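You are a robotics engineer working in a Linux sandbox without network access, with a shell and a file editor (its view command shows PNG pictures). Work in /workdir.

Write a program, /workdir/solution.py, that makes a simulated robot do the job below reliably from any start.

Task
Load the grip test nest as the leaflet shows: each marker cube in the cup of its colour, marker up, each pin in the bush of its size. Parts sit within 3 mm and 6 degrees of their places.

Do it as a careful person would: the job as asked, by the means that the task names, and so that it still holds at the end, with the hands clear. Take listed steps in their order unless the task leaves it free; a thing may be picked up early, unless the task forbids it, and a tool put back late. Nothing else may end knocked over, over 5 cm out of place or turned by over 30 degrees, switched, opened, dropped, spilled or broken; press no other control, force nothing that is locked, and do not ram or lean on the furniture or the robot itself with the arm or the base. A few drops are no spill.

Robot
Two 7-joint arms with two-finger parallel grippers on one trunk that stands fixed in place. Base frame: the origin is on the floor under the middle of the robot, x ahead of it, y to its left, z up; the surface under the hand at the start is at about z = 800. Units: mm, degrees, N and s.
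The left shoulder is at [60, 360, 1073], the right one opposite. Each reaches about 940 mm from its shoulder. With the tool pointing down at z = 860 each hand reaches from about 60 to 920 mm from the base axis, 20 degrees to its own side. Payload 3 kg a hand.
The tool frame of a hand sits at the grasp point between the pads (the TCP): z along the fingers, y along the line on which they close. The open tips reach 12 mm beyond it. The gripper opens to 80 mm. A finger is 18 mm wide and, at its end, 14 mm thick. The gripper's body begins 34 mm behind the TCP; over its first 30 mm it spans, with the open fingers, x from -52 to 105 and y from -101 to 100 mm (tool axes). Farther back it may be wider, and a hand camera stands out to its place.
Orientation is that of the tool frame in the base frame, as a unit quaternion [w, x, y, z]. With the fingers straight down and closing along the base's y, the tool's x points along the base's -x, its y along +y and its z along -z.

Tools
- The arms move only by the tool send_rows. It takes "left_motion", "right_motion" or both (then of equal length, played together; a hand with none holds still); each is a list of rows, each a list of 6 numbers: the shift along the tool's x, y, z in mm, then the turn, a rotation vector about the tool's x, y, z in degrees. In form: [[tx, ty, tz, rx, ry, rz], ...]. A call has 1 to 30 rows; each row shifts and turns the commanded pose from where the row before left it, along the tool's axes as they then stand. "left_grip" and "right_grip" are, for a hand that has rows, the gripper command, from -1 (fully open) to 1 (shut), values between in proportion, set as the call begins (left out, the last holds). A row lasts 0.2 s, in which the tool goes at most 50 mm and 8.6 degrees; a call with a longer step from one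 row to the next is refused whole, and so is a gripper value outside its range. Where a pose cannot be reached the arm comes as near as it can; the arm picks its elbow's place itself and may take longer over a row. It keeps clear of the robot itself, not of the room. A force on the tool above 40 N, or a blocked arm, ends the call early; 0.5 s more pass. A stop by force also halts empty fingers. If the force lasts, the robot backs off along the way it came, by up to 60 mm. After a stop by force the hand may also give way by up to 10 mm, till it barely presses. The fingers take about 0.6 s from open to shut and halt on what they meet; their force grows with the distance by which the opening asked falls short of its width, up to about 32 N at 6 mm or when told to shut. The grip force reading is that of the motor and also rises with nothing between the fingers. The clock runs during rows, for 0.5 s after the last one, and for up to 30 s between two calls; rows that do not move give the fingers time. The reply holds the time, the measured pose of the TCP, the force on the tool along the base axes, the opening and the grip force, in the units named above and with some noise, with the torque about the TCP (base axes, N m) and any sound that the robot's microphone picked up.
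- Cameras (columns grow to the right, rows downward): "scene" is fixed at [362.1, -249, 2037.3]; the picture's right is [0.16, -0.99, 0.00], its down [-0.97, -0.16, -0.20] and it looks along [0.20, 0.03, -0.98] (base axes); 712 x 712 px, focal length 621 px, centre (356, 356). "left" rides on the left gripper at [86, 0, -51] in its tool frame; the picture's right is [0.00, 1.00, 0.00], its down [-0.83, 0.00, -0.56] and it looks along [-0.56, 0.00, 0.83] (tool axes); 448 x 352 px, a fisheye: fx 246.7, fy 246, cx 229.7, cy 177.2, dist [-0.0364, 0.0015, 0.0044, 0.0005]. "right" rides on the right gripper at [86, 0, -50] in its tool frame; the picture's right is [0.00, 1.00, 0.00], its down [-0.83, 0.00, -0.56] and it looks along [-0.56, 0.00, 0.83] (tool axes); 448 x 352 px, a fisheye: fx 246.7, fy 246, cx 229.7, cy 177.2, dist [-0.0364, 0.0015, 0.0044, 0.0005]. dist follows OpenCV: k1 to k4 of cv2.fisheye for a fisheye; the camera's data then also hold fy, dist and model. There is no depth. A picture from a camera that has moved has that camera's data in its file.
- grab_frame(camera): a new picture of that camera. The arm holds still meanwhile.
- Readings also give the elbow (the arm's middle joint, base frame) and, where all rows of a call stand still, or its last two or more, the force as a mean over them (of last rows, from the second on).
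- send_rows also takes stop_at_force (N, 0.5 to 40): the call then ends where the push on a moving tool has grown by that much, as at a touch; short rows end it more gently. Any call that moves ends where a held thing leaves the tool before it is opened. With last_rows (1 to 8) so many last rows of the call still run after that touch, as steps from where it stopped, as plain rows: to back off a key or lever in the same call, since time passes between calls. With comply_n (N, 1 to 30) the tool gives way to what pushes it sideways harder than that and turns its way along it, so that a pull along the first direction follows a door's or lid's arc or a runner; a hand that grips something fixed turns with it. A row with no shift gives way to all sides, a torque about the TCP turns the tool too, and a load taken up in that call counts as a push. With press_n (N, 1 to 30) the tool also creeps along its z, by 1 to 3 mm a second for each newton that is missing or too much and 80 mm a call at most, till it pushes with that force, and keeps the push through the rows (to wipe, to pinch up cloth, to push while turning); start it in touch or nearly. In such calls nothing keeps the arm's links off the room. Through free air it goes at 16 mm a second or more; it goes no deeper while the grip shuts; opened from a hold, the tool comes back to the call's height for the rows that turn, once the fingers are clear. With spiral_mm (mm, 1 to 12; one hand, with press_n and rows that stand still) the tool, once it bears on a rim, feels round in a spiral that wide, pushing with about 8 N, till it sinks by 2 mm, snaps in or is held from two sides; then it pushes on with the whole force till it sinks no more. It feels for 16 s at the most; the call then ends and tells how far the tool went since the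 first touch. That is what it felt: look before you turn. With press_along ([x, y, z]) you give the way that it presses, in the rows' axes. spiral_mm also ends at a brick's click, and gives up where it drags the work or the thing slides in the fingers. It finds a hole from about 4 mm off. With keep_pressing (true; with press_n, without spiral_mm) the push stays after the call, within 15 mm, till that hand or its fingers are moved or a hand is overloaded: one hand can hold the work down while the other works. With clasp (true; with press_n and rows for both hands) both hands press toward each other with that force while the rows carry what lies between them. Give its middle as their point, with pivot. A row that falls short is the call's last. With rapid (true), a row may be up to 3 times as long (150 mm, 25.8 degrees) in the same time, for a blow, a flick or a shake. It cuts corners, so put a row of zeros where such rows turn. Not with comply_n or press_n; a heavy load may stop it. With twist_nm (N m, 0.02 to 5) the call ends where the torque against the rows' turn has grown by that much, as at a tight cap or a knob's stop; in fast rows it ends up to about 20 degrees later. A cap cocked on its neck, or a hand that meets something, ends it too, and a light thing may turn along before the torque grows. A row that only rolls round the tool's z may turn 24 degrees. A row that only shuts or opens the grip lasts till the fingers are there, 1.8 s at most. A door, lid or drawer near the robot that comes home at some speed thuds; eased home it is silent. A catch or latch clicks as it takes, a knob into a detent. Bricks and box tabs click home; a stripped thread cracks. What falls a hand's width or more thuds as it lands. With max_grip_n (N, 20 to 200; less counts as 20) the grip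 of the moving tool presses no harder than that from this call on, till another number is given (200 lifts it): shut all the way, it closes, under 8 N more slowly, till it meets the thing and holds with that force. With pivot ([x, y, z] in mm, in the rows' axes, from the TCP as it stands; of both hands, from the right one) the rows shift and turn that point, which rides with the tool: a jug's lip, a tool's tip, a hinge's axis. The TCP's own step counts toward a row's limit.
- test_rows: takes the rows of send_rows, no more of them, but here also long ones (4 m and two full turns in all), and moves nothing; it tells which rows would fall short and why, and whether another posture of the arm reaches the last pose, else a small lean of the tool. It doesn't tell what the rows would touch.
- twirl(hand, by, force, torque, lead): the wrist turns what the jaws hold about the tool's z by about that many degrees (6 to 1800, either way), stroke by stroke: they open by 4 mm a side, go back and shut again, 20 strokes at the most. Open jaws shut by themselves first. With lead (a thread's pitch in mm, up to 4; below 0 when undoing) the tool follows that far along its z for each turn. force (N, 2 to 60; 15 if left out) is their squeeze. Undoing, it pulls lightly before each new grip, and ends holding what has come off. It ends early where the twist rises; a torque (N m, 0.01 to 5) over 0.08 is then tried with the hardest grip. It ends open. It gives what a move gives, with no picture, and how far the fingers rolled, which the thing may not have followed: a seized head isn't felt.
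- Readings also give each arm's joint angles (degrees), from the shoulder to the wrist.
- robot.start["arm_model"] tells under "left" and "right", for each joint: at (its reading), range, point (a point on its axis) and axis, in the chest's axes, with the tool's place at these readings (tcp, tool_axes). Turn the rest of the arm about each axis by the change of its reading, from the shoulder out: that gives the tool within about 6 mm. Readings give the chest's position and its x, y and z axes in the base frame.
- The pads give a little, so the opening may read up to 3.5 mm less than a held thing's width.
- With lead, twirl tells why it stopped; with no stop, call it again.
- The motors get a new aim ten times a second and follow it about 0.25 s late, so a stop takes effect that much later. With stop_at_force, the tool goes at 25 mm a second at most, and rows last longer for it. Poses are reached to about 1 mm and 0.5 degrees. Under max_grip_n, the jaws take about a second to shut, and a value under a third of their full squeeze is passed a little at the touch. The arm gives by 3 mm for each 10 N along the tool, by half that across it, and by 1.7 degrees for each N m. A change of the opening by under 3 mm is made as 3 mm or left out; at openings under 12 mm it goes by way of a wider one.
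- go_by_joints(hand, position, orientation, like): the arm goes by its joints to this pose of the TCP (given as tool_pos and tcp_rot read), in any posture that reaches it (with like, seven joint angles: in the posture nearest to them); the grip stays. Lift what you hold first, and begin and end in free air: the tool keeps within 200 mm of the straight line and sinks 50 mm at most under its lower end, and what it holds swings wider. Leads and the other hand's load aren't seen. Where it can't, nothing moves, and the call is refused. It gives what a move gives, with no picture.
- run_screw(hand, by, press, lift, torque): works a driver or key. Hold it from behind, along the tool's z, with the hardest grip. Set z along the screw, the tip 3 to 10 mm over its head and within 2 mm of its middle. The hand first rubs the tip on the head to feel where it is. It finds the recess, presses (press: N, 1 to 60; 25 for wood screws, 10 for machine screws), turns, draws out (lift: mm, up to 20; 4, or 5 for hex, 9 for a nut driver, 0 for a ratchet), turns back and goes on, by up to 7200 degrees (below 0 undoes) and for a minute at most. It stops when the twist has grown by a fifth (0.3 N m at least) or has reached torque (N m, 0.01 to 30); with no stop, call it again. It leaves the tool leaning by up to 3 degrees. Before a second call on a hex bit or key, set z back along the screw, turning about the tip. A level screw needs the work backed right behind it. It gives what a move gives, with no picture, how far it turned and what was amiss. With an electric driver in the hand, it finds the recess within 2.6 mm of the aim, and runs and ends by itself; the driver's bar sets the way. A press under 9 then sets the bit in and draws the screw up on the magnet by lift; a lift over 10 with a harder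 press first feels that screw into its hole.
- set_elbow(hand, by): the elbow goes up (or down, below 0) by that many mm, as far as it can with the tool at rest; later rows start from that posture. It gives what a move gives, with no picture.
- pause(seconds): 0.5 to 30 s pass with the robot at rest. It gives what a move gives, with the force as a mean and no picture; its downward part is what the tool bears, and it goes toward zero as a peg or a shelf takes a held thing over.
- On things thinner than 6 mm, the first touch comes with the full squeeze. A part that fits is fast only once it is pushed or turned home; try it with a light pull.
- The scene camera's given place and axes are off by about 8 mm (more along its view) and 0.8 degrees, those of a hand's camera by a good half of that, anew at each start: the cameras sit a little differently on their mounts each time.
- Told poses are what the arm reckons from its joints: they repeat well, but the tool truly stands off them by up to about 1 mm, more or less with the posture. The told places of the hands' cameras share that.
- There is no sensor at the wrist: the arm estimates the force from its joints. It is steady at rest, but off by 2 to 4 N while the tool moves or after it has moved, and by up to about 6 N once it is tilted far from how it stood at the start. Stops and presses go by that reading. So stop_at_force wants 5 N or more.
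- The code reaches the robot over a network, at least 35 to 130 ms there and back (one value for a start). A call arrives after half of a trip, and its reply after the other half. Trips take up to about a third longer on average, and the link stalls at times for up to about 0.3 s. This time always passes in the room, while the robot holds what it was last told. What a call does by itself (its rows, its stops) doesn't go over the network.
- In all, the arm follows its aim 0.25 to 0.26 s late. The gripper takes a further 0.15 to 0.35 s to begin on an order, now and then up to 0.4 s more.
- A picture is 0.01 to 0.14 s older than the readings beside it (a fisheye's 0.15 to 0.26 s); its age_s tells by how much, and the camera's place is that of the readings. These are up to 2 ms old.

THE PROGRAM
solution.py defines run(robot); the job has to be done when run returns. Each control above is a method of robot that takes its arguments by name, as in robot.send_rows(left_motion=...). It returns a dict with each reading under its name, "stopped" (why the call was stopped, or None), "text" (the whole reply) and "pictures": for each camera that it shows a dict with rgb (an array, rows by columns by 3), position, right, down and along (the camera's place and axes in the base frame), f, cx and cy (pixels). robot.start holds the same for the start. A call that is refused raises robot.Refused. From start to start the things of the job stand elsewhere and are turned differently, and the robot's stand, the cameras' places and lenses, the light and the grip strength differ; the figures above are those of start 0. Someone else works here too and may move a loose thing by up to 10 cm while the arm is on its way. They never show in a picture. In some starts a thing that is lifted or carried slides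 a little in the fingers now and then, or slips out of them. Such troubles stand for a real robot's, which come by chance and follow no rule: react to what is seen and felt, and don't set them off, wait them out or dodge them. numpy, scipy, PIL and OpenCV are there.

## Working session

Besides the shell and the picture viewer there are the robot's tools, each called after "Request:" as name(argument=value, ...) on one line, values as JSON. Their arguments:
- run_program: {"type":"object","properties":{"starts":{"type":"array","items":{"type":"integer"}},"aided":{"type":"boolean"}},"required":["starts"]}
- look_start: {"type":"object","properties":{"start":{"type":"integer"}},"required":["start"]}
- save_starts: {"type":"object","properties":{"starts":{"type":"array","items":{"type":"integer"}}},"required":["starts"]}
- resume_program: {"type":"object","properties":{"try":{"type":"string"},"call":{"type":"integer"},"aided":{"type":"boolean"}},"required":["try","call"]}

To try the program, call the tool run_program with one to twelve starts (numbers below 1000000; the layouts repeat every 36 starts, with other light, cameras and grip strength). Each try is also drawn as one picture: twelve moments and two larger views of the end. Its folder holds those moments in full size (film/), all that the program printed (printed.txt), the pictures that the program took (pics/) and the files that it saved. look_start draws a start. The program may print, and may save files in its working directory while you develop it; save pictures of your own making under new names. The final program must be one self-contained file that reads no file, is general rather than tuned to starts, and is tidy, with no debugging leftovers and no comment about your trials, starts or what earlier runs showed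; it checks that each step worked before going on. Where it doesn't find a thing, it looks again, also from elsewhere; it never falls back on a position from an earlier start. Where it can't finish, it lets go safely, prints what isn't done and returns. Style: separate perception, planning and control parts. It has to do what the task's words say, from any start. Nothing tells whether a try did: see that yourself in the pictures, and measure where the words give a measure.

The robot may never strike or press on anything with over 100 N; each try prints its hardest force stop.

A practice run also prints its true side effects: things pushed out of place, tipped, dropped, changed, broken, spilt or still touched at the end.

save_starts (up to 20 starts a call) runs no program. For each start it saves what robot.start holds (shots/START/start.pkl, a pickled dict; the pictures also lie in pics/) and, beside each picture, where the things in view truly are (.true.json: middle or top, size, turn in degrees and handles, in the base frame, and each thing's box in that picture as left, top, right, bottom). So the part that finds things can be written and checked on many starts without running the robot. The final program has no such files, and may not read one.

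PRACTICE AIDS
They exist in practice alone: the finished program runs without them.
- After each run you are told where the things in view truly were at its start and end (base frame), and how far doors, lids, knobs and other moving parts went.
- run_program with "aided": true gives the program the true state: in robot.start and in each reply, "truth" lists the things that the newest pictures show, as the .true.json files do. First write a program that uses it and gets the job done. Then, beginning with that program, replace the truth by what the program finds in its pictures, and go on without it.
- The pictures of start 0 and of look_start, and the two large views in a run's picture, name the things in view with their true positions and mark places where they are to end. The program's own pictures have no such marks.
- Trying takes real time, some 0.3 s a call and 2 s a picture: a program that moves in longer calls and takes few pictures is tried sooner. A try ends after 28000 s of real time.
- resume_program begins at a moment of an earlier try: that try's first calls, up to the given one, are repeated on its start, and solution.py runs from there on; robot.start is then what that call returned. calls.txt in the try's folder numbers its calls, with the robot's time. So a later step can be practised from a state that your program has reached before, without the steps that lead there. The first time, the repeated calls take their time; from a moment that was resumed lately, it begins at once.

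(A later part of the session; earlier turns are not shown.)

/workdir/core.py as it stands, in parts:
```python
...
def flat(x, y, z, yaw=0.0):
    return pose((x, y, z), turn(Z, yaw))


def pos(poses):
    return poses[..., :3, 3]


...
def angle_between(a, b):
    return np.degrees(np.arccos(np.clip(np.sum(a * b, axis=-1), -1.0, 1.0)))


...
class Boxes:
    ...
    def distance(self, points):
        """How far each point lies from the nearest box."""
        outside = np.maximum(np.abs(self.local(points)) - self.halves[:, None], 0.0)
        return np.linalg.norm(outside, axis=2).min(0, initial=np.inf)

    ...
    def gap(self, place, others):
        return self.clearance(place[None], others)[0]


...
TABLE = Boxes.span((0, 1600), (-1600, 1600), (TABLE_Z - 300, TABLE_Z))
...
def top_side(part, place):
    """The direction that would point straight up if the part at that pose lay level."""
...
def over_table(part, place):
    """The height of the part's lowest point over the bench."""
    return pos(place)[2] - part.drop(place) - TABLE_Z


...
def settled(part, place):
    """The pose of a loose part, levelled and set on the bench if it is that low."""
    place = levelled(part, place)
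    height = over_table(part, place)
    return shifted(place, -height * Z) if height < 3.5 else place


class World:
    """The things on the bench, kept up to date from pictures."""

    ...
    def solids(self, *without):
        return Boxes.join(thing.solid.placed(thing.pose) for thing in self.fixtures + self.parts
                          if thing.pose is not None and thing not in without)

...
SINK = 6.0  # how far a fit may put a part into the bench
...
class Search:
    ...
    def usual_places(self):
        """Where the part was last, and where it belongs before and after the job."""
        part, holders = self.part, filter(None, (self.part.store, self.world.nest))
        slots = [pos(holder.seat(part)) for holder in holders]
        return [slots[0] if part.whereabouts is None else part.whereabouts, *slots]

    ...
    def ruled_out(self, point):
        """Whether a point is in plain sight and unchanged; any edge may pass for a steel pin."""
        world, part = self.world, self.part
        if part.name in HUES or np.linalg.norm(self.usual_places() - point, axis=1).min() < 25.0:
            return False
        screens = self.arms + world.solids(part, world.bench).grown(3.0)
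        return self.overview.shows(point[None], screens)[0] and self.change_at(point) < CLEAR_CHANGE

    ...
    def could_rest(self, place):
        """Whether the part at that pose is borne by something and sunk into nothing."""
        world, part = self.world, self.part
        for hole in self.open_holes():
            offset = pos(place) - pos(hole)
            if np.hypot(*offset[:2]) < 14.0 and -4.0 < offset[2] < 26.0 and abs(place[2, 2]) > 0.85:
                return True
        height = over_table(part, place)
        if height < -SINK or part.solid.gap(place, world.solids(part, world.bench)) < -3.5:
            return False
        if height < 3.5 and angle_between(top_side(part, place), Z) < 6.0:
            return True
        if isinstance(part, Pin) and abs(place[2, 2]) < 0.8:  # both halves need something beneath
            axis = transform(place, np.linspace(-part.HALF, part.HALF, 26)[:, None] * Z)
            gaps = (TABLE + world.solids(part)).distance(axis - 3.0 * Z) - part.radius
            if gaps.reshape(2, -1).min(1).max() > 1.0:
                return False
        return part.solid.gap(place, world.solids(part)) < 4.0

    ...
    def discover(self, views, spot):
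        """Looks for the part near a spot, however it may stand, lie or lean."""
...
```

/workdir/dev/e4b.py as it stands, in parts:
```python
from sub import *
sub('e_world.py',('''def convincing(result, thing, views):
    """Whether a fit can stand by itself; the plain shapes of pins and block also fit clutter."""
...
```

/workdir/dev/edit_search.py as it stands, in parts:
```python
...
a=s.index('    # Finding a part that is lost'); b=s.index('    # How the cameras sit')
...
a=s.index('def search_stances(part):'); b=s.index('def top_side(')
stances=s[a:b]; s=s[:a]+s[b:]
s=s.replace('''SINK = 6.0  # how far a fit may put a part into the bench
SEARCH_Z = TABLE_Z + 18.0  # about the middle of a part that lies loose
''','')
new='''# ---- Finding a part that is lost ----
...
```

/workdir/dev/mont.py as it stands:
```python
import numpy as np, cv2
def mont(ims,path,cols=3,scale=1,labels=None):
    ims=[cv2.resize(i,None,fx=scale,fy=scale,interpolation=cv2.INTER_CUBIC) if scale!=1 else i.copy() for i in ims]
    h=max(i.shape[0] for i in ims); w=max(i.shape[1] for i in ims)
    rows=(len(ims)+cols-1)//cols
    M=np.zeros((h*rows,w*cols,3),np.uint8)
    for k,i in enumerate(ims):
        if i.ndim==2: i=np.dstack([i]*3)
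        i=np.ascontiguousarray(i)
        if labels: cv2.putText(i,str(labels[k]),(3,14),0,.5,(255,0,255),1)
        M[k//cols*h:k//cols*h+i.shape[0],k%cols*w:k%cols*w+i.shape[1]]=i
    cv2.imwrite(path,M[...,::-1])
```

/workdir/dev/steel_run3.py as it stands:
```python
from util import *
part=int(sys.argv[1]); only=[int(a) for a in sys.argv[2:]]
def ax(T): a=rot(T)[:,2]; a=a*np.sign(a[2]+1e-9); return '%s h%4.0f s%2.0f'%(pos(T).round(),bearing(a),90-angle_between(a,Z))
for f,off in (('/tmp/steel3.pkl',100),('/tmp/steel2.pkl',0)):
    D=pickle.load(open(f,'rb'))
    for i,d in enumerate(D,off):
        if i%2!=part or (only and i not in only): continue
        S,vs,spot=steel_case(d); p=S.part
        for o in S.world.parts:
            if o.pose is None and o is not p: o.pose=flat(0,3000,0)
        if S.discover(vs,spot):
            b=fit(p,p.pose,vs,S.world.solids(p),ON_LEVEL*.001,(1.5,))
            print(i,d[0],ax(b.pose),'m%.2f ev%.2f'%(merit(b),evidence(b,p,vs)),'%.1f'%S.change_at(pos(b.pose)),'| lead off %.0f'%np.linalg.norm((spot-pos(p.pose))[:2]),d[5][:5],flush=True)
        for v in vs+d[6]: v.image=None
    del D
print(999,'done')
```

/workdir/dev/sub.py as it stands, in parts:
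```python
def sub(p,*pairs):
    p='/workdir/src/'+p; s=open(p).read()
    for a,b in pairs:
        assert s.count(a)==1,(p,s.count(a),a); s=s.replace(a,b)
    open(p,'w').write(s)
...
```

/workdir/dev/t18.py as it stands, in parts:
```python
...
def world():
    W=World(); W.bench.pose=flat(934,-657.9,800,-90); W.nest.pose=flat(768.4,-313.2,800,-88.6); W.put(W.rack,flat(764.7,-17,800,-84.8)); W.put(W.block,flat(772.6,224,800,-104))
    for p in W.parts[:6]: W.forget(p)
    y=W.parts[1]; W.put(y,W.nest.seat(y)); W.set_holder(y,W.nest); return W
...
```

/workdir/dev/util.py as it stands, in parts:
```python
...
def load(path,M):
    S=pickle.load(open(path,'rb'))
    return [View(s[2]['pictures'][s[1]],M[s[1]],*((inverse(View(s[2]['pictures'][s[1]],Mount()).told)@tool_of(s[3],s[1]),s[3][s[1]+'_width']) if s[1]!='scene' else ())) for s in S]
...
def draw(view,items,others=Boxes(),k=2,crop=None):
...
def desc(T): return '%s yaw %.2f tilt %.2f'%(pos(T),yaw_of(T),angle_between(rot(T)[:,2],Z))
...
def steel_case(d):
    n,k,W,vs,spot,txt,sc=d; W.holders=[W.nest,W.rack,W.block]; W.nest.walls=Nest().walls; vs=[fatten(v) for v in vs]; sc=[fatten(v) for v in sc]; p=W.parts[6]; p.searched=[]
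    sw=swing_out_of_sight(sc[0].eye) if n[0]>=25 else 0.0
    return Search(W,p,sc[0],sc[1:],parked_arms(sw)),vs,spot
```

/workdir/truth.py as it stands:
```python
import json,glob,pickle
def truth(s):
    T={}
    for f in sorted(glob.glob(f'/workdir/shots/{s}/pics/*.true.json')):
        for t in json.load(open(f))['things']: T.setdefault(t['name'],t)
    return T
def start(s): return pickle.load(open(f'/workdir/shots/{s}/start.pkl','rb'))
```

```bash
cd /workdir; cat src/f_plan.py; sleep 100; tail -n 4 /tmp/o0 /tmp/o1
```

```text
# ======================================================================================
# Planning
# ======================================================================================

HANDS = ("right", "left")
SHOULDERS = {"right": np.array([60.0, -360.0, 1073.0]), "left": np.array([60.0, 360.0, 1073.0])}
PARKED = pose((260.0, -260.0, 47.0), tool_rotation(-30.0))  # the right hand, from its shoulder
PARKED_JOINTS = np.array([-18.0, -37.0, -23.0, 144.0, -14.0, 72.0, -2.0])
MIRROR = np.diag([1.0, -1.0, 1.0, 1.0])  # the left arm is the mirror image of the right
UPPER_ARM, FOREARM, HAND = np.array([[82.5, 0, 316.0], [-82.5, 0, 384.0], [-88.0, 0, 207.0]])
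STRAIGHT_ELBOW = 26.76
# The forearm's end, with the plate at its side, as balls round the middle of the wrist.
FOREARM_BALLS, BALL_RADIUS = pose([(0, 0, 0), (0, 75, 0), (0, 55, -100), (0, 10, -200)]), 57.0
WRIST_RANGES = np.array([[-164.0, 164.0], [-33.0, 179.0], [-209.0, 119.0]])
FINGER_GAP, NARROW_GAP = 6.0, 2.5  # between a part and each open finger
CRAMPED_PITCHES = (0, -10, 10, -20, 20, -30, 30, 45)
EASY_REACH = 550.0  # level distance from the shoulder
LOOSE_HEIGHT, FURNITURE_HEIGHT = 80.0, 270.0  # of the tallest things on the bench
HOVER = 9.0  # of a held part over the rim of its seat, or over the bench, for the last look
SLIDE = 25.0  # how far a part can sink between the pads and still be held
BLIND_COST, REGRASP_COST, FLIP_COST, CRAMPED_COST = 5.0, 10.0, 15.0, 25.0


def mirrored(hand, poses):
    return MIRROR @ poses @ MIRROR if hand == "left" else poses


def parking(hand, swing=0.0):
    """The tool pose and the joint angles of an arm at rest, swung inward by so many degrees."""
    tool = pose(SHOULDERS["right"], turn(Z, swing)) @ PARKED
    return mirrored(hand, tool), PARKED_JOINTS + swing * np.eye(7)[0]


def parked_arms(swing):
    """The room that both arms take up at rest, the right one swung inward."""
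    arm = gripper(80.0).grown(35.0) + FOREARM_AT_REST
    return arm.placed(parking("left")[0]) + arm.placed(parking("right", swing)[0])


def swing_out_of_sight(eye):
    """The swing of the right arm that leaves an eye the better view of the bench."""
    bench = level_grid((660.0, -70.0), 400.0, 40.0, TABLE_Z).reshape(-1, 3)
    outer, inner = (parked_arms(swing).hide(bench, eye).mean() for swing in (0.0, 90.0))
    return 90.0 if inner < outer - 0.1 else 0.0


def posture(hand, tools):
    """For each tool pose, the easiest posture with the elbow up.

    Returns the degrees of room to its nearest limit (below 0 out of reach), and the angles of
    its last two joints.
    """
    tools = mirrored(hand, tools)
    q7 = np.arange(WRIST_RANGES[2, 0] + 4, WRIST_RANGES[2, 1], 5.0)
    flange = rot(tools)[:, None] @ turn(Z, -q7)
    reach = pos(tools)[:, None] - flange @ HAND - SHOULDERS["right"]
    a, b = np.linalg.norm(UPPER_ARM), np.linalg.norm(FOREARM)
    stretch = (np.sum(reach ** 2, -1) - a * a - b * b) / (2 * a * b)
    bend = np.degrees(np.arccos(np.clip(stretch, -1, 1)))
    q4 = STRAIGHT_ELBOW + bend
    from_elbow = turn(Y, -q4) @ UPPER_ARM + FOREARM
    from_flange = np.einsum("nkij,nki->nkj", flange, reach)
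    cosine = from_elbow[..., 2] / np.hypot(from_flange[..., 0], from_flange[..., 2])
    spread = np.multiply.outer((1, -1), np.arccos(np.clip(cosine, -1, 1)))
    q6 = wrap(np.degrees(spread - np.arctan2(from_flange[..., 0], from_flange[..., 2])))
    turned = (turn(Y, q6) @ from_flange[..., None])[..., 0]
    q5 = wrap(bearing(from_elbow) - bearing(turned))
    elbow = flange @ turn(Y, -q6) @ turn(Z, -q5) @ turn(Y, -q4) @ UPPER_ARM
    swivel = angle_between(unit(np.cross(reach, elbow)), unit(np.cross(reach, Z)))
    limits = [bend - 10.0, 174.0 - q4, 65.0 - swivel, np.where(np.abs(cosine) < 1, 180.0, -1.0)]
    for angle, (low, high) in zip((q5, q6, q7), WRIST_RANGES):
        limits += [angle - low, high - angle]
    room = functools.reduce(np.minimum, limits)
    ease = np.concatenate(np.minimum(room, 20.0) - 0.05 * swivel, axis=1)
    branch, angle = np.divmod(ease.argmax(1), len(q7))
    best = branch, np.arange(len(tools)), angle
    return room[best], q6[best], q7[angle]


def forearm_gap(hand, tools, q6, q7, obstacles):
    """For each tool pose, how far the forearm's end is from the obstacles.

    The straighter the wrist, the farther the forearm may swing round the hand in a small move.
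    """
    tools = mirrored(hand, tools)
    swings = np.array([[-600.0], [0.0], [600.0]]) / np.maximum(np.abs(q6), 7.0)
    flange = rot(tools) @ turn(Z, swings - q7)
    forearm = pose(pos(tools) - flange @ HAND, flange @ turn(Y, -q6))
    balls = pos(mirrored(hand, forearm[:, :, None] @ FOREARM_BALLS))
    gaps = obstacles.distance(balls.reshape(-1, 3)).reshape(balls.shape[:-1])
    return gaps.min((0, 2)) - BALL_RADIUS


def strain(hand, tools, body, obstacles, gap=5.0):
    """A cost for how near each tool pose is to the arm's limits and to things; inf if too near."""
    cost = np.full(len(tools), np.inf)
    wrists = pos(tools) - HAND[2] * rot(tools)[..., 2]
    near = np.linalg.norm(wrists - SHOULDERS[hand], axis=1) < 810
    if near.any():
        room, q6, q7 = posture(hand, tools[near])
        forearm = forearm_gap(hand, tools[near], q6, q7, obstacles)
        shortfalls = np.maximum([(20 - room) / 6, (25 - q6) / 12, (40 - forearm) / 12], 0)
        effort = np.sum(shortfalls ** 2, axis=0) + np.abs(q7) / 150
        cost[near] = np.where((room > 3) & (forearm > 12), effort, np.inf)
    usable = np.isfinite(cost)
    if usable.any():
        clear = body.clearance(tools[usable], obstacles, 2 * gap) / gap
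        crowding = 8 * np.maximum(1 - clear, 0) + (2 - clear) / 2
        cost[usable] += np.where(clear > 0.15, crowding, np.inf)
    return cost


# A pose that was tried, and the cost of trying one like it again: that of a hand at a step that
# failed, or (with no hand) one in which the part has already been laid down.
Trial = namedtuple("Trial", "hand pose blame")


def distrust(trials, hand, poses):
    cost = np.zeros(len(poses))
    for trial in trials:
        trace = np.einsum("nij,ij->n", rot(poses), rot(trial.pose))
        alike = trace > 1 + 2 * np.cos(np.radians(24.0))
        near = np.linalg.norm(pos(poses) - pos(trial.pose), axis=1) < 30.0
        cost += trial.blame * (trial.hand == hand) * alike * near
    return cost


def cheapest(costs, extra):
    """The index and the total of the cheapest option; extra(indices) adds the costly part."""
    order = np.argsort(costs)[:np.isfinite(costs).sum()]
    best, total = None, np.inf
    for start in range(0, len(order), 200):
        batch = order[start:start + 200]
        if costs[batch[0]] >= total:
            break
        totals = costs[batch] + extra(batch)
        if totals.min() < total:
            best, total = batch[totals.argmin()], totals.min()
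    return best, total


def lean(tools):
    return angle_between(rot(tools)[..., 2], -Z)


def drawn_back(tools, distance):
    """Tool poses moved by that much, as nearly up as the open fingers slide off a part."""
    closing = rot(tools)[..., 1]
    return shifted(tools, distance * unit(Z - closing[..., 2:] * closing))


def open_for(part, grip):
    return part.width(grip) + 2 * FINGER_GAP


# A family of grasps: closing directions, points for the TCP with their costs, pitches, and the
# gap between the part and each open finger.
Holds = namedtuple("Holds", "closings points pitches gap")


def sideways(directions):
    """Those of the directions along which the fingers can close: the ones that are not steep."""
    return np.array([direction for direction in directions if abs(direction[2]) < 0.81])


def spread_points(centre, way, shifts, lifts, lift_cost):
    return [(centre + shift * way + lift * Z, abs(shift) / 30 + lift_cost * lift)
            for shift, lift in itertools.product(shifts, lifts)]


def usual_holds(part):
    centre, axes = pos(part.pose), rot(part.pose).T
    if isinstance(part, Cube):
        points = [(centre + lift * Z, cost) for lift, cost in ((11, 0.0), (14, 3.0), (5, 0.5))]
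        pitches = (0, -10, 10, -20, 20, -28, -33, 30, 40, 45, 50, 55, 60)
        return [Holds(np.r_[sideways(axes), -sideways(axes)], points, pitches, FINGER_GAP)]
    axis = axes[2] * np.copysign(1.0, axes[2, 2])
    side = unit(np.cross(axis, Z)) if axis[2] < 0.99 else axes[0]
    if axis[2] > 0.8:
        points = [(centre + 14.0 * axis, 0.0), (centre + 20.0 * axis, 2.0)]
        closings = turn(axis, np.arange(0, 360, 15)) @ side
        return [Holds(closings, points, (0, -12, -22, -32, 15, 30), FINGER_GAP)]
    points = spread_points(centre, axis, (0, -14, 14), (0, 4, 6, 8, 10), 0.2)
    return [Holds([side, -side], points, (0, -12, -22, -26, -30, 15, 30), FINGER_GAP)]


def cramped_holds(part):
    """Shallow, slanted and narrow grasps, for a part that lies close to other things."""
    centre, axes, pitches = pos(part.pose), rot(part.pose).T, CRAMPED_PITCHES
    if isinstance(part, Cube):
        families = []
        for closing in sideways(axes):
            level = unit(np.cross(closing, Z))
            points = spread_points(centre, level, (0, -8, 8, -16, 16), (11, 17, 22), 0.1)
            closings = turn(level, [0, -9, 9, 180, 171, 189]) @ closing
            families.append(Holds(closings, points, pitches, NARROW_GAP))
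        return families
    axis = axes[2] * np.copysign(1.0, axes[2, 2])
    side = unit(np.cross(axis, Z)) if axis[2] < 0.99 else axes[0]
    if axis[2] > 0.8:
        points = [(centre + along * axis, along / 10) for along in (14, 24, 32)]
        return [Holds(turn(axis, np.arange(0, 360, 10)) @ side, points, pitches, NARROW_GAP)]
    rolls = np.add.outer([0, 180], [0, -7, 7, -15, 15, -25, 25]).ravel()
    along = spread_points(centre, axis, (0, -14, 14, -28, 28), (0, 4, 7, 10), 0.2)
    across = spread_points(centre, side, np.array([0, -0.5, 0.5, -1, 1]) * (part.radius + 3),
                           (0, 4, 7, 10, part.radius + 5), 0.2)
    return [Holds(turn(axis, rolls) @ side, along, pitches, NARROW_GAP),
            *(Holds([axis, -axis], across, pitches, gap) for gap in (FINGER_GAP, NARROW_GAP))]


def skewed_holds(part):
    """Grasps at a slant to a lying pin, which the closing fingers turn square to them."""
    centre, axis = pos(part.pose), rot(part.pose)[:, 2]
    if isinstance(part, Cube) or abs(axis[2]) > 0.3:
        return []
    points = spread_points(centre, axis, (0, -9, 9, -18, 18), (4, 7, 10), 0.2)
    families = []
    for skew in (12.0, 24.0, 36.0, 48.0):
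        closings = turn(Z, [skew, -skew, 180 + skew, 180 - skew]) @ unit(np.cross(axis, Z))
        span = (part.radius + 9.5 * np.sin(np.radians(skew))) / np.cos(np.radians(skew))
        slanted = [(point, cost + skew / 6) for point, cost in points]
        families.append(Holds(closings, slanted, CRAMPED_PITCHES, span - part.radius + NARROW_GAP))
    return families


def grasps(holds):
    """The tool poses of a family of grasps, with a cost for each."""
    tools, costs = [], []
    for closing, pitch in itertools.product(holds.closings, holds.pitches):
        down = unit(closing[2] * closing - Z)
        axes = np.c_[np.cross(closing, down), closing, down] @ turn(Y, pitch)
        for_tipping = (pitch >= 40 or pitch <= -28) and holds.gap == FINGER_GAP
        shorts = (0.0, 9.0) if for_tipping else (0.0,)
        for (point, cost), short in itertools.product(holds.points, shorts):
            tools.append(pose(point - short * unit(axes[:, 2] * (1, 1, 0)), axes))
            costs.append(cost + short / 6)
    tools = np.array(tools)
    return tools, costs + lean(tools) / 15


def seat_options(world, part, grips):
    """Poses of the part in its seat: the grip's index, the pose and a cost for each."""
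    seats = world.nest.seat(part)[None]
    if isinstance(part, Pin):
        ends = np.array([np.eye(3), turn(X, 180)])[:, None]
        seats = seats @ pose(rotation=turn(Z, np.arange(0, 360, 15)) @ ends).reshape(-1, 4, 4)
    index, which = np.divmod(np.arange(len(grips) * len(seats)), len(seats))
    tools = seats[which] @ inverse(grips)[index]
    costs = np.where(lean(tools) < (40 if isinstance(part, Pin) else 68), lean(tools) / 30, np.inf)
    depth, usable = world.nest.depth(part), np.isfinite(costs)
    mouth = pos(seats[0]) + (depth - part.HALF + 1.0) * Z
    eyes = pos(tools[usable] @ CAMERA) + (depth + HOVER) * Z
    loaded = Boxes.join(other.solid.placed(other.pose) for other in world.contents(world.nest))
    costs[usable] += BLIND_COST * loaded.hide(eyes, mouth)
    return index, seats[which], costs


def free_spots(world, part, hand, origin):
    """A few bare places on the bench within easy reach of both this hand and the right one."""
    grid = level_grid((600.0, -100.0), 500.0, 20.0, TABLE_Z + 5.0).reshape(-1, 3)
    bare = np.minimum(world.solids(part).distance(grid), world.inland(grid) - 20.0)
    cost = np.where(bare > 45.0, np.maximum(120.0 - bare, 0.0) / 25, np.inf)
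    cost += np.maximum(230.0 - world.inland(grid), 0.0) / 30  # a part that falls may roll far
    for side in {hand, "right"}:
        radius = np.linalg.norm((grid - SHOULDERS[side])[:, :2], axis=1)
        cost += np.abs(radius - np.clip(radius, 500.0, 680.0)) / 25
    for end in (origin, pos(world.nest.seat(part))):
        cost += np.linalg.norm(grid - end, axis=1) / 300
    spots = []
    while len(spots) < 3 and np.isfinite(cost.min()):
        spots.append((grid[cost.argmin()] - 5.0 * Z, cost.min()))
        cost[np.linalg.norm(grid - grid[cost.argmin()], axis=1) < 90.0] = np.inf
    return [(spot, value - spots[0][1]) for spot, value in spots]


def rest_cost(world, part, places, spot):
    """How much work is left once the part rests at a spot on the bench in these poses."""
    axis = rot(places)[:, :, 2]
    flips = 1 - np.round(axis[:, 2] if isinstance(part, Cube) else np.abs(axis[:, 2]))
    # A part is turned upright by a slanted grasp from the side that is to come up.
    sides = np.arange(0, 360, 10)
    slanted = pose(spot + 30.0 * Z, tool_rotation(sides + 180.0, -30.0))
    by_side = np.minimum(strain("right", slanted, gripper(50.0), world.obstacles(part)), 9.0)
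    if isinstance(part, Pin):
        by_side = np.minimum(by_side, np.roll(by_side, len(sides) // 2))
    awkward = (flips == 1) * np.interp(bearing(axis), sides, by_side, period=360)
    if isinstance(part, Cube):
        awkward += (flips == 0) * np.abs(wrap(yaw_of(places) - yaw_of(world.nest.seat(part)))) / 90
    return REGRASP_COST + FLIP_COST * flips + awkward


def rest_options(world, part, grips, spots):
    """Poses of the part on the bare bench: the grip's index, the pose and a cost for each."""
    indices, places, tilts = [], [], []
    for index, grip in enumerate(grips):
        if isinstance(part, Cube):
            stances = [(axis, part.HALF) for axis in rot(grip).T]
        elif part.by_its_ends(grip):
            stances = [(Z, part.radius)]
        else:
            axis = rot(grip)[:, 2]
            stances = [(axis, part.HALF), (unit(np.cross(axis, Y)), part.radius)]
        for axis, height in stances:
            up = axis * -np.sign(axis[2])
            tilt = angle_between(up, -Z)
            if tilt < 69:
                tools = turn(Z, np.arange(0, 360, 20)) @ TOOL_DOWN @ turn_onto(up, -Z)
                places.append(pose(height * Z, tools @ rot(grip)))
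                indices += [index] * len(tools)
                tilts += [tilt] * len(tools)
    places = np.reshape(places, (-1, 4, 4))
    costs = [cost + np.divide(tilts, 30) + rest_cost(world, part, places, spot)
             for spot, cost in spots]
    places = np.reshape([shifted(places, spot) for spot, _ in spots], (-1, 4, 4))
    return np.array(indices * len(spots), int), places, np.ravel(costs)


# Where a held part goes next: which grip it takes, the part's pose, whether that is its seat.
Placing = namedtuple("Placing", "index target seated cost")
# How a part is picked up: the hand, the part's pose in the tool's axes, the fingers' opening.
Transfer = namedtuple("Transfer", "hand grip opening cost")


def plan_place(world, part, hand, grips, costs, origin, trials, to_seat=True):
    """The best place for the part in any of these grips: its seat, or else a rest on the bench."""
    body = gripper(open_for(part, grips[0])) + fingers(part.width(grips[0]))
    obstacles = world.obstacles(part)
    best = Placing(None, None, False, np.inf)
    for seated in (True, False) if to_seat else (False,):
        if seated:
            index, places, extra = seat_options(world, part, grips)
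        elif best.cost > costs.min() + REGRASP_COST:
            spots = free_spots(world, part, hand, origin)
            index, places, extra = rest_options(world, part, grips, spots)
            extra += distrust(trials, None, places)
        else:
            break
        tools = places @ inverse(grips)[index]
        choice, total = cheapest(costs[index] + extra + distrust(trials, hand, tools),
                                 lambda batch: strain(hand, tools[batch], body, obstacles))
        if total < best.cost:
            best = Placing(index[choice], places[choice], seated, total)
    return best if np.isfinite(best.cost) else None


def transfers(world, part, families, trials, to_seat):
    """For each family of grasps and each hand, the best next carry, where there is one."""
    obstacles = world.obstacles(part)
    for holds in families:
        tools, own_costs = grasps(holds)
        grips = inverse(tools) @ part.pose
        opening = part.width(grips[0]) + 2 * holds.gap
        body = gripper(opening)
        for hand in HANDS:
            costs = own_costs + strain(hand, tools, body, obstacles) + distrust(trials, hand, tools)
            usable = np.argsort(costs)[:min(np.isfinite(costs).sum(), 400)]
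            for distance in (15.0, 40.0):
                on_the_way = drawn_back(tools[usable], distance)
                usable = usable[body.clearance(on_the_way, obstacles, 1.0) > 0]
            if len(usable):
                held = np.array([clamped(part, grip) for grip in grips[usable]])
                place = plan_place(world, part, hand, held, costs[usable], pos(part.pose),
                                   trials, to_seat)
                if place:
                    yield Transfer(hand, grips[usable[place.index]], opening, place.cost)


def plan_transfer(world, part, trials=(), to_seat=True):
    """The best next carry for a part at rest; None if no hand can take it."""
    plans = []
    for rank, holds in enumerate((usual_holds, cramped_holds, skewed_holds)):
        if not any(plan.cost < rank * CRAMPED_COST + REGRASP_COST for plan in plans):
            plans += [plan._replace(cost=plan.cost + rank * CRAMPED_COST)
                      for plan in transfers(world, part, holds(part), trials, to_seat)]
    return min(plans, key=lambda plan: plan.cost, default=None)


def in_the_way(world, part):
    """The fewest of the parts loaded last that have to leave the nest for a hand to get at one."""
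    trial = copy.deepcopy(world)
    stuck, loaded = trial.parts[world.parts.index(part)], world.contents(world.nest)[::-1]
    for count, other in enumerate(trial.contents(trial.nest)[::-1], 1):
        trial.forget(other)
        if plan_transfer(trial, stuck, to_seat=False):
            return loaded[:count]
    return []


def plan_view(world, hand, target, heading, distance):
    """A tool pose that shows the target, from about that many degrees off the arm's direction."""
    offset, pitch, farther = (grid.ravel() for grid in np.meshgrid(
        np.arange(-90, 91, 15), (0, -12, -24, 15), (0, 50, 100, 170, 250)))
    axes = tool_rotation(bearing(target - SHOULDERS[hand]) + heading + offset, pitch)
    eyes = target - (distance + farther)[:, None] * (axes @ rot(CAMERA)[:, 2])
    tools = pose(eyes - axes @ pos(CAMERA), axes)
    body, obstacles = gripper(80.0), world.obstacles()
    choice, _ = cheapest(np.abs(offset) / 15 + np.abs(pitch) / 12 + farther / 50,
                         lambda batch: strain(hand, tools[batch], body, obstacles, gap=40.0))
    return None if choice is None else tools[choice]


def plan_path(hand, start, last_joint, goal, body, obstacles, margin, bend, other_way):
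    """Poses from start to goal, or to above it, that clear the obstacles and suit the wrist.

    With bend from 0 to 1 the middle of the way is drawn toward easy reach.  With other_way the
    hand turns against the sense that the arm's model suggests.
    """
    first, last = tool_angles(rot(start)), tool_angles(rot(goal))
    swing = wrap(bearing(pos(goal) - SHOULDERS[hand]) - bearing(pos(start) - SHOULDERS[hand]))
    swing -= (1 if hand == "right" else -1) * (posture(hand, goal[None])[2][0] - last_joint)
    last[0] = first[0] + swing + wrap(last[0] - first[0] - swing)
    if other_way:
        last[0] -= np.copysign(360.0, last[0] - first[0])
    steps = max(apart(start, goal)[0] / 18.0, np.linalg.norm(last - first) / 4.0)
    count = int(steps + 40 * bend) + 2
    points = np.linspace(pos(start), pos(goal), count)
    outward = (points - SHOULDERS[hand]) * (1, 1, 0)
    pull = bend * np.sin(np.linspace(0.0, np.pi, count))[:, None]
    points += pull * (EASY_REACH * unit(outward) - outward)
    path = pose(points, tool_rotation(*np.linspace(first, last, count).T))
    close = np.ones(count, bool)
    while close.any():
        close[close] = body.clearance(path[close], obstacles, margin) < margin
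        path[close, 2, 3] += 6.0
    heights = path[:, 2, 3]
    heights = np.minimum(np.maximum.accumulate(heights), np.maximum.accumulate(heights[::-1])[::-1])
    path[:, 2, 3] = (heights - 12.0 * np.abs(np.subtract.outer(range(count), range(count)))).max(1)
    return path


def keep_out(world, carried):
    """Room in which a thing may stand that is not known, or has been moved since the last look."""
    if world.bench.pose is None:
        return TABLE.placed(pose(FURNITURE_HEIGHT * Z))
    if not carried or any(part.pose is None for part in world.parts if part is not carried):
        return TABLE.placed(pose(LOOSE_HEIGHT * Z))
    x, y, _ = np.add(Nest.PLATE, 90.0)
    height = LOOSE_HEIGHT if world.nest.filled else 54.0
    return Boxes.span((-x, x), (-y, y), (0, height), world.nest.pose)


def rows_along(poses, step, turn_step=7.5):
    """Rows for send_rows that follow the poses, speeding up and slowing down at the ends."""
    turns = Rotation.from_matrix(rot(poses))
    spans = np.maximum(np.linalg.norm(np.diff(pos(poses), axis=0), axis=1) / step,
                       np.degrees((turns[:-1].inv() * turns[1:]).magnitude()) / turn_step)
    marks = np.r_[0.0, np.cumsum(spans + 1e-6)]
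    count = int(marks[-1] + 2.7)
    paces = np.minimum(np.minimum(np.arange(count), np.arange(count)[::-1]) / 3 + 0.45, 1.0)
    stops = np.minimum(np.r_[0.0, np.cumsum(paces)] / paces.sum() * marks[-1], marks[-1])
    track = pose(np.transpose([np.interp(stops, marks, axis) for axis in pos(poses).T]),
                 Slerp(marks, turns)(stops).as_matrix())
    steps = inverse(track[:-1]) @ track[1:]
    return np.c_[pos(steps), to_rotvec(rot(steps))].tolist()


==> /tmp/o0 <==
64 (28, 6) [864. 142. 809.] h-103 s 6 m0.54 ev0.65 9.9 | lead off 21 True 
66 (28, 6) [865. 141. 806.] h  81 s 0 m0.72 ev0.81 10.5 | lead off 64 True 
72 (28, 6) [871. 142. 806.] h -98 s 0 m0.65 ev0.78 12.6 | lead off 8 True 
999 done

==> /tmp/o1 <==
67 (28, 6) [871. 142. 806.] h -99 s 0 m0.61 ev0.76 13.2 | lead off 19 True 
73 (28, 6) [871. 141. 806.] h -98 s 0 m0.56 ev0.71 12.9 | lead off 19 True 
79 (28, 6) [865. 142. 806.] h  81 s 0 m0.57 ev0.67 9.9 | lead off 72 True 
999 done
```

```bash
cd /workdir/dev; export OMP_NUM_THREADS=1 OPENBLAS_NUM_THREADS=1
cat > c33.py <<'E'
from util import *
D=pickle.load(open('/tmp/steel2.pkl','rb'))
d=D[33]; S,vs,spot=steel_case(d); p=S.part
print(d[0],d[1],spot,d[5], 'whereabouts',p.whereabouts, S.usual_places())
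for o in S.world.parts+S.world.holders:
    print(o.name, None if o.pose is None else pos(o.pose).round(), getattr(o.holder,'name',None))
for o in S.world.parts:
    if o.pose is None and o is not p: o.pose=flat(0,3000,0)
print(S.discover(vs,spot), desc(p.pose))
print(S.could_rest(p.pose), S.ruled_out(pos(p.pose)))
ims=[draw(v,[(p,p.pose)],S.world.solids(p),2) for v in vs]
cv2.imwrite('/workdir/v/a.png',cv2.cvtColor(np.hstack(ims[:2]),cv2.COLOR_RGB2BGR))
E
timeout 300 python c33.py
```

```text
(23, 25) 708 [939.15 -87.53 818.  ] True [947.18 -79.14 923.12] y175.1 t90.3 m0.46 None 10.7s whereabouts [767.96 188.86 836.  ] [array([767.96, 188.86, 836.  ]), array([767.44, 184.85, 836.  ]), array([ 698.67, -438.14,  838.  ])]
blue [ 580. -391.  861.] nest
yellow [ 659. -357.  845.] nest
red [ 614. -470.  845.] nest
green [ 546. -311.  831.] nest
orange [ 501. -425.  831.] nest
copper [ 721. -382.  838.] nest
steel None None
brass [765. 227. 836.] pin block
nest [ 604. -400.  800.] None
rack [638. -96. 800.] None
pin block [767. 185. 800.] None
True [838.74 -68.63 850.66] yaw -174.68 tilt 82.69
True False
```

View /workdir/v/a.png

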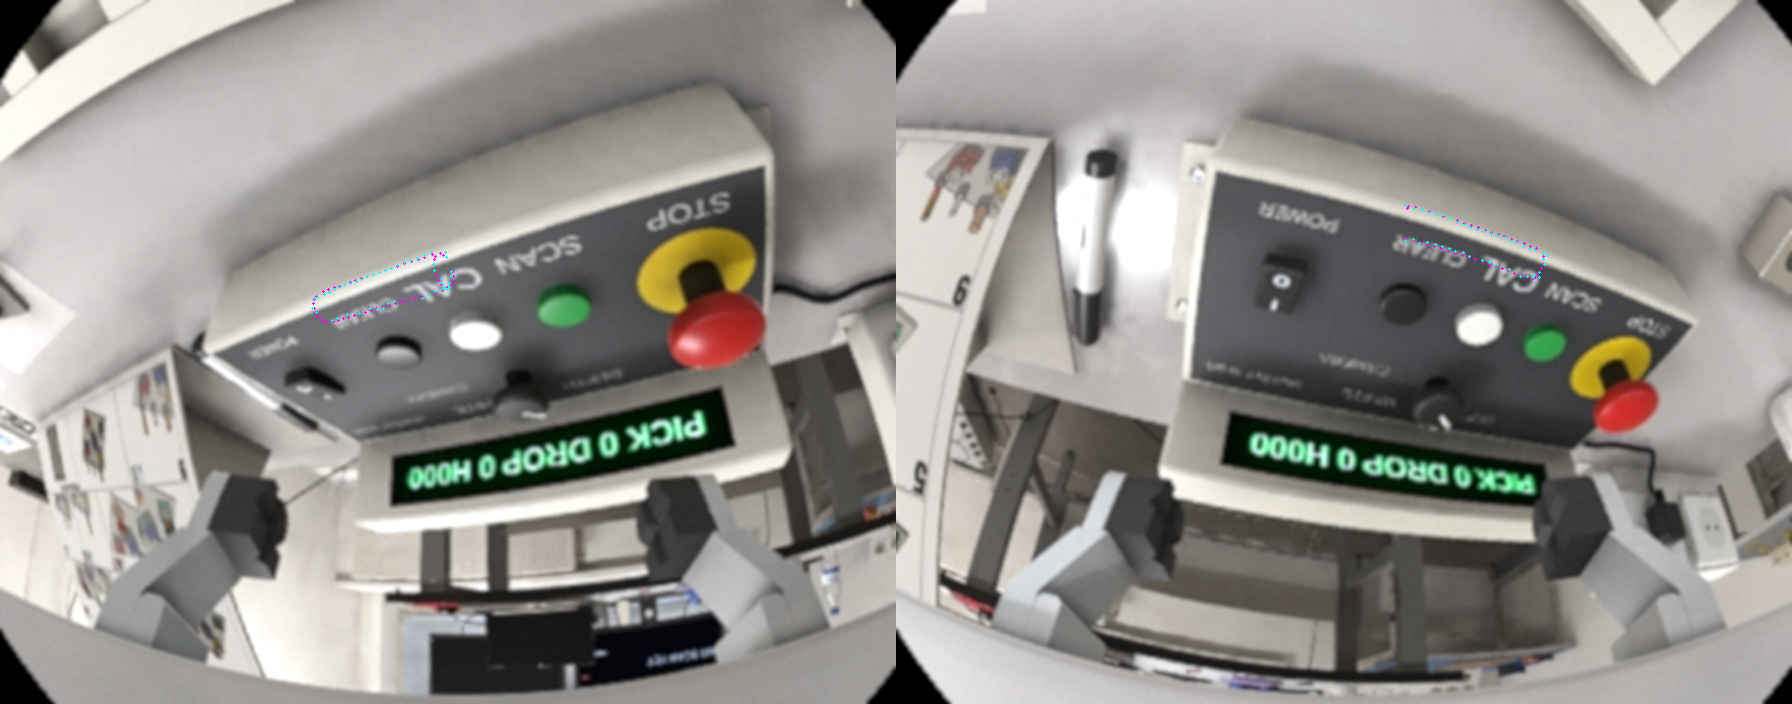

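```bash
cd /workdir; grep -n "class Bench" -A62 src/b_shapes.py; grep -n "def shows" -A14 src/c_view.py
```

```text
346:class Bench(Thing):
347-    """The bench and its furniture, in the axes of the large marker in its corner."""
348-
349-    TOP = Boxes.span((-1193, 56), (-630, 255), (-30, 0))
350-    SIDE_STAND = Boxes.span((56, 400), (-240, 320), (-30, 0))
351-    marker = Marker(BENCH_MARKER, 82.0)
352-    MARGIN = 12.0  # by which the outlines below may be too wide
353-    OUTLINES = Boxes.join([
354-        Boxes.span((-484, -54), (0, 40), (0, 300), pose((0, 23, 0), turn(X, -28))),  # leaflet
355-        Boxes.span((-13, 13), (-75, 75), (0, 17), flat(-506, 97, 0, -6.5)),  # pen
356-        Boxes.span((-842, -570), (-6, 150), (0, 50)),  # console
357-        Boxes.span((-835, -580), (20, 120), (0, 80)),  # its controls
358-        Boxes.span((-842, -570), (110, 160), (0, 125)),  # its display
359-        Boxes.span((-65, 65), (-50, 50), (0, 15), flat(-891, -277, 0, 4)),  # chequered board
360-        Boxes.span((-1186, -1006), (-348, -118), (0, 18)),  # scale
361-        Boxes.span((-1065, -1017), (-343, -295), (0, 26)),  # its button
362-        Boxes.span((-1156, -1052), (-80, -4), (0, 32)),  # sponge
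363-        Boxes.span((-1166, -1071), (15, 105), (0, 260)),  # spray bottle
364-        Boxes.span((-1186, -936), (175, 255), (0, 115))])  # socket
365-    solid = OUTLINES.grown(-0.7 * MARGIN * (X + Y))
366-
367-    def __init__(self):
368-        super().__init__("bench")
369-
370-    def edges(self, eye):
371-        return self.marker.pattern
372-
373-
374-TABLE = Boxes.span((0, 1600), (-1600, 1600), (TABLE_Z - 300, TABLE_Z))
375-
376-# The hand, in the tool's axes.
377-PALM = Boxes.span((-25, 25), (-103, 103), (-56, -34))
378-WRIST = Boxes.join([Boxes.span((-32, 32), (-107, 107), (-155, -56)),
379-                    Boxes.span((-53, -28), (-19, 19), (-86, -43)),
380-                    Boxes.span((-47, 47), (-47, 47), (-270, -100))])
381-WRIST_SWEEP = Boxes.column(165.0, (-240, -175))  # where the forearm's end may be, in any posture
382-BETWEEN_FINGERS = Boxes.span((-25, 25), (-25, 25), (-40, -4))
383-FOREARM_AT_REST = Boxes.span((-160, 560), (-130, 130), (-400, -140))
384-CAMERA = pose((86.0, 0.0, -51.0), turn(Y, -34.0))
385-CAMERA_BODY = (Boxes.span((-14, 14), (-14, 14), (-26, 1), CAMERA)
386-               + Boxes.span((30, 90), (-8, 8), (-105, -62)))
387-
388-
389-def gripper(opening):
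390-    return Boxes.join([PALM, WRIST, CAMERA_BODY, fingers(opening)])
391-
392-
393-def fingers(opening):
394-    steps = ((9.5, (0, 15), (-10, 12)), (10, (7, 21), (-18, -10)), (11, (9, 27), (-35, -18)))
395-    return Boxes.join(Boxes.span((-x, x), side * (opening / 2 + np.array(ys)), zs)
396-                      for side in (1, -1) for x, ys, zs in steps)
397-
398-
91:    def shows(self, points, others):
92-        """Which points are in the picture and hidden neither by the hand nor by the others."""
93-        return self.within(self.project(points)) & ~(self.hand + others).hide(points, self.eye)
94-
95-
96-def visible_edges(thing, place, view, others):
97-    own = Boxes() if thing.convex else thing.solid.grown(-0.3).placed(place)
98-    group = place_edges(thing.edges(transform(inverse(place), view.eye)), place)
99-    return pick_edges(group, view.shows(group.points, others + own))
100-
101-
102-# Edge samples matched in a picture: the model's points, the pixels found for them, the edges'
103-# normals in the picture, the trust in each, and how many samples were looked for.
104-Matches = namedtuple("Matches", "points pixels normals weights sought")
105-
```

```bash
cd /workdir/dev; export OMP_NUM_THREADS=1 OPENBLAS_NUM_THREADS=1
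cat > e.py <<'E'
from sub import *
sub('e_world.py',
("""        height = over_table(part, place)
        if height < -SINK or part.solid.gap(place, world.solids(part, world.bench)) < -3.5:
            return False
        if height < 3.5 and angle_between(top_side(part, place), Z) < 6.0:
            return True
""","""        height, things = over_table(part, place), world.solids(part, world.bench)
        if height < -SINK or part.solid.gap(place, things) < -3.5:
            return False
        if height < 3.5 and angle_between(top_side(part, place), Z) < 6.0:
            return True
        props = things if height > 20.0 else world.solids(part)  # no fall ends on tall furniture
"""),
("gaps = (TABLE + world.solids(part)).distance(axis - 3.0 * Z) - part.radius","gaps = (TABLE + props).distance(axis - 3.0 * Z) - part.radius"),
("return part.solid.gap(place, world.solids(part)) < 4.0","return part.solid.gap(place, props) < 4.0"))
E
python e.py; cd ..; ./build.sh dev; awk 'length>100' core.py; cd dev; timeout 200 python steel_run3.py 1 33 &
cd /workdir/dev; timeout 500 python t_disc.py 21,4 23,12 31,131 2>&1 | cut -c1-200 | tail -60; wait
```

```text
999 done
(21, 4) blue True [ 621.23 -392.89 818.99] y145.0 t90.0 m0.83 Non => [ 621. -393.  819.] t90 m0.83 1s 
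(21, 4) yellow True [376.84 112.98 819. ] y66.5 t179.9 m0.95 None 2 => [377. 113. 819.] t180 m0.95 1s 
(21, 4) yellow True [429.72 188.32 818.84] y67.1 t180.0 m0.96 None  => [430. 188. 819.] t180 m0.96 1s 
(21, 4) red True [447.98 -75.09 819.18] y167.6 t180.0 m0.95 None => [448. -75. 819.] t180 m0.95 1s 
(21, 4) green True [ 696.16 -101.32 818.41] y42.0 t179.9 m0.95 Non => [ 696. -102.  819.] t180 m0.94 2s 
(21, 4) orange True [712.31 -37.93 818.89] y-179.5 t90.1 m0.94 None => [712. -38. 819.] t90 m0.94 0s 
(21, 4) copper True [620.07 19.52 827.7 ] y-19.8 t68.0 m0.94 None 1 => [620.  20. 828.] t112 m0.92 2s 
(21, 4) copper False None 12.9s => [614.  21. 828.] t111 m0.96 4s    <<<<
(23, 12) blue True [ 663.49 -664.77 819.21] y-79.3 t0.1 m0.86 None => [ 664. -665.  819.] t0 m0.86 0s 
(23, 12) red True [604.25 10.95 833.25] y-90.2 t62.1 m0.90 None 0 => [604.  11. 833.] t62 m0.90 0s 
(23, 12) orange True [ 623.95 -321.81 827.35] y-89.7 t0.1 m0.97 None => [ 624. -322.  827.] t0 m0.97 1s 
(23, 12) blue True [ 631.67 -297.49 826.3 ] y94.1 t180.0 m0.77 Non => [ 632. -297.  826.] t180 m0.77 2s 
(23, 12) yellow True [ 796.97 -377.29 818.88] y64.8 t180.0 m0.92 Non => [ 797. -377.  819.] t180 m0.92 2s 
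(23, 12) red True [ 648.43 -448.16 851.31] y-106.1 t22.7 m0.94 No => [ 648. -448.  851.] t23 m0.95 1s 
(23, 12) green True [ 561.49 -293.68 838.26] y-90.1 t29.6 m0.92 Non => [ 561. -294.  838.] t30 m0.92 2s 
(23, 12) copper True [ 588.09 -542.7 810.2 ] y142.6 t89.9 m0.93 None => [ 588. -543.  810.] t90 m0.92 2s 
(31, 131) blue True [ 749.76 -818.1 818.43] y-64.1 t0.1 m0.87 None  => [ 750. -818.  819.] t0 m0.89 0s 
(31, 131) green True [727.79 -92.21 826.41] y-80.5 t0.1 m0.97 rack 1 => [728. -92. 826.] t0 m0.96 1s 
(31, 131) orange True [790.55 -81.74 825.91] y-79.9 t0.1 m0.97 rack 1 => [791. -82. 826.] t0 m0.97 1s 
(31, 131) brass True [584.57 -73.32 808.92] y-43.1 t90.0 m0.93 None  => [585. -73. 809.] t90 m0.92 1s 
(31, 131) brass True [493.49 -92.15 807.34] y-93.8 t89.9 m0.96 None  => [493. -92. 808.] t90 m0.93 1s 
(31, 131) brass True [ 488.52 -104.62 807.75] y-139.8 t89.9 m0.96 No => [ 488. -105.  808.] t90 m0.96 1s 
(31, 131) blue True [ 669.27 -353.63 860.06] y38.3 t180.0 m0.82 Non => [ 669. -354.  860.] t180 m0.82 3s 
(31, 131) yellow True [ 748.78 -369.32 836.36] y119.4 t84.2 m0.95 Non => [ 749. -369.  836.] t84 m0.95 1s 
```

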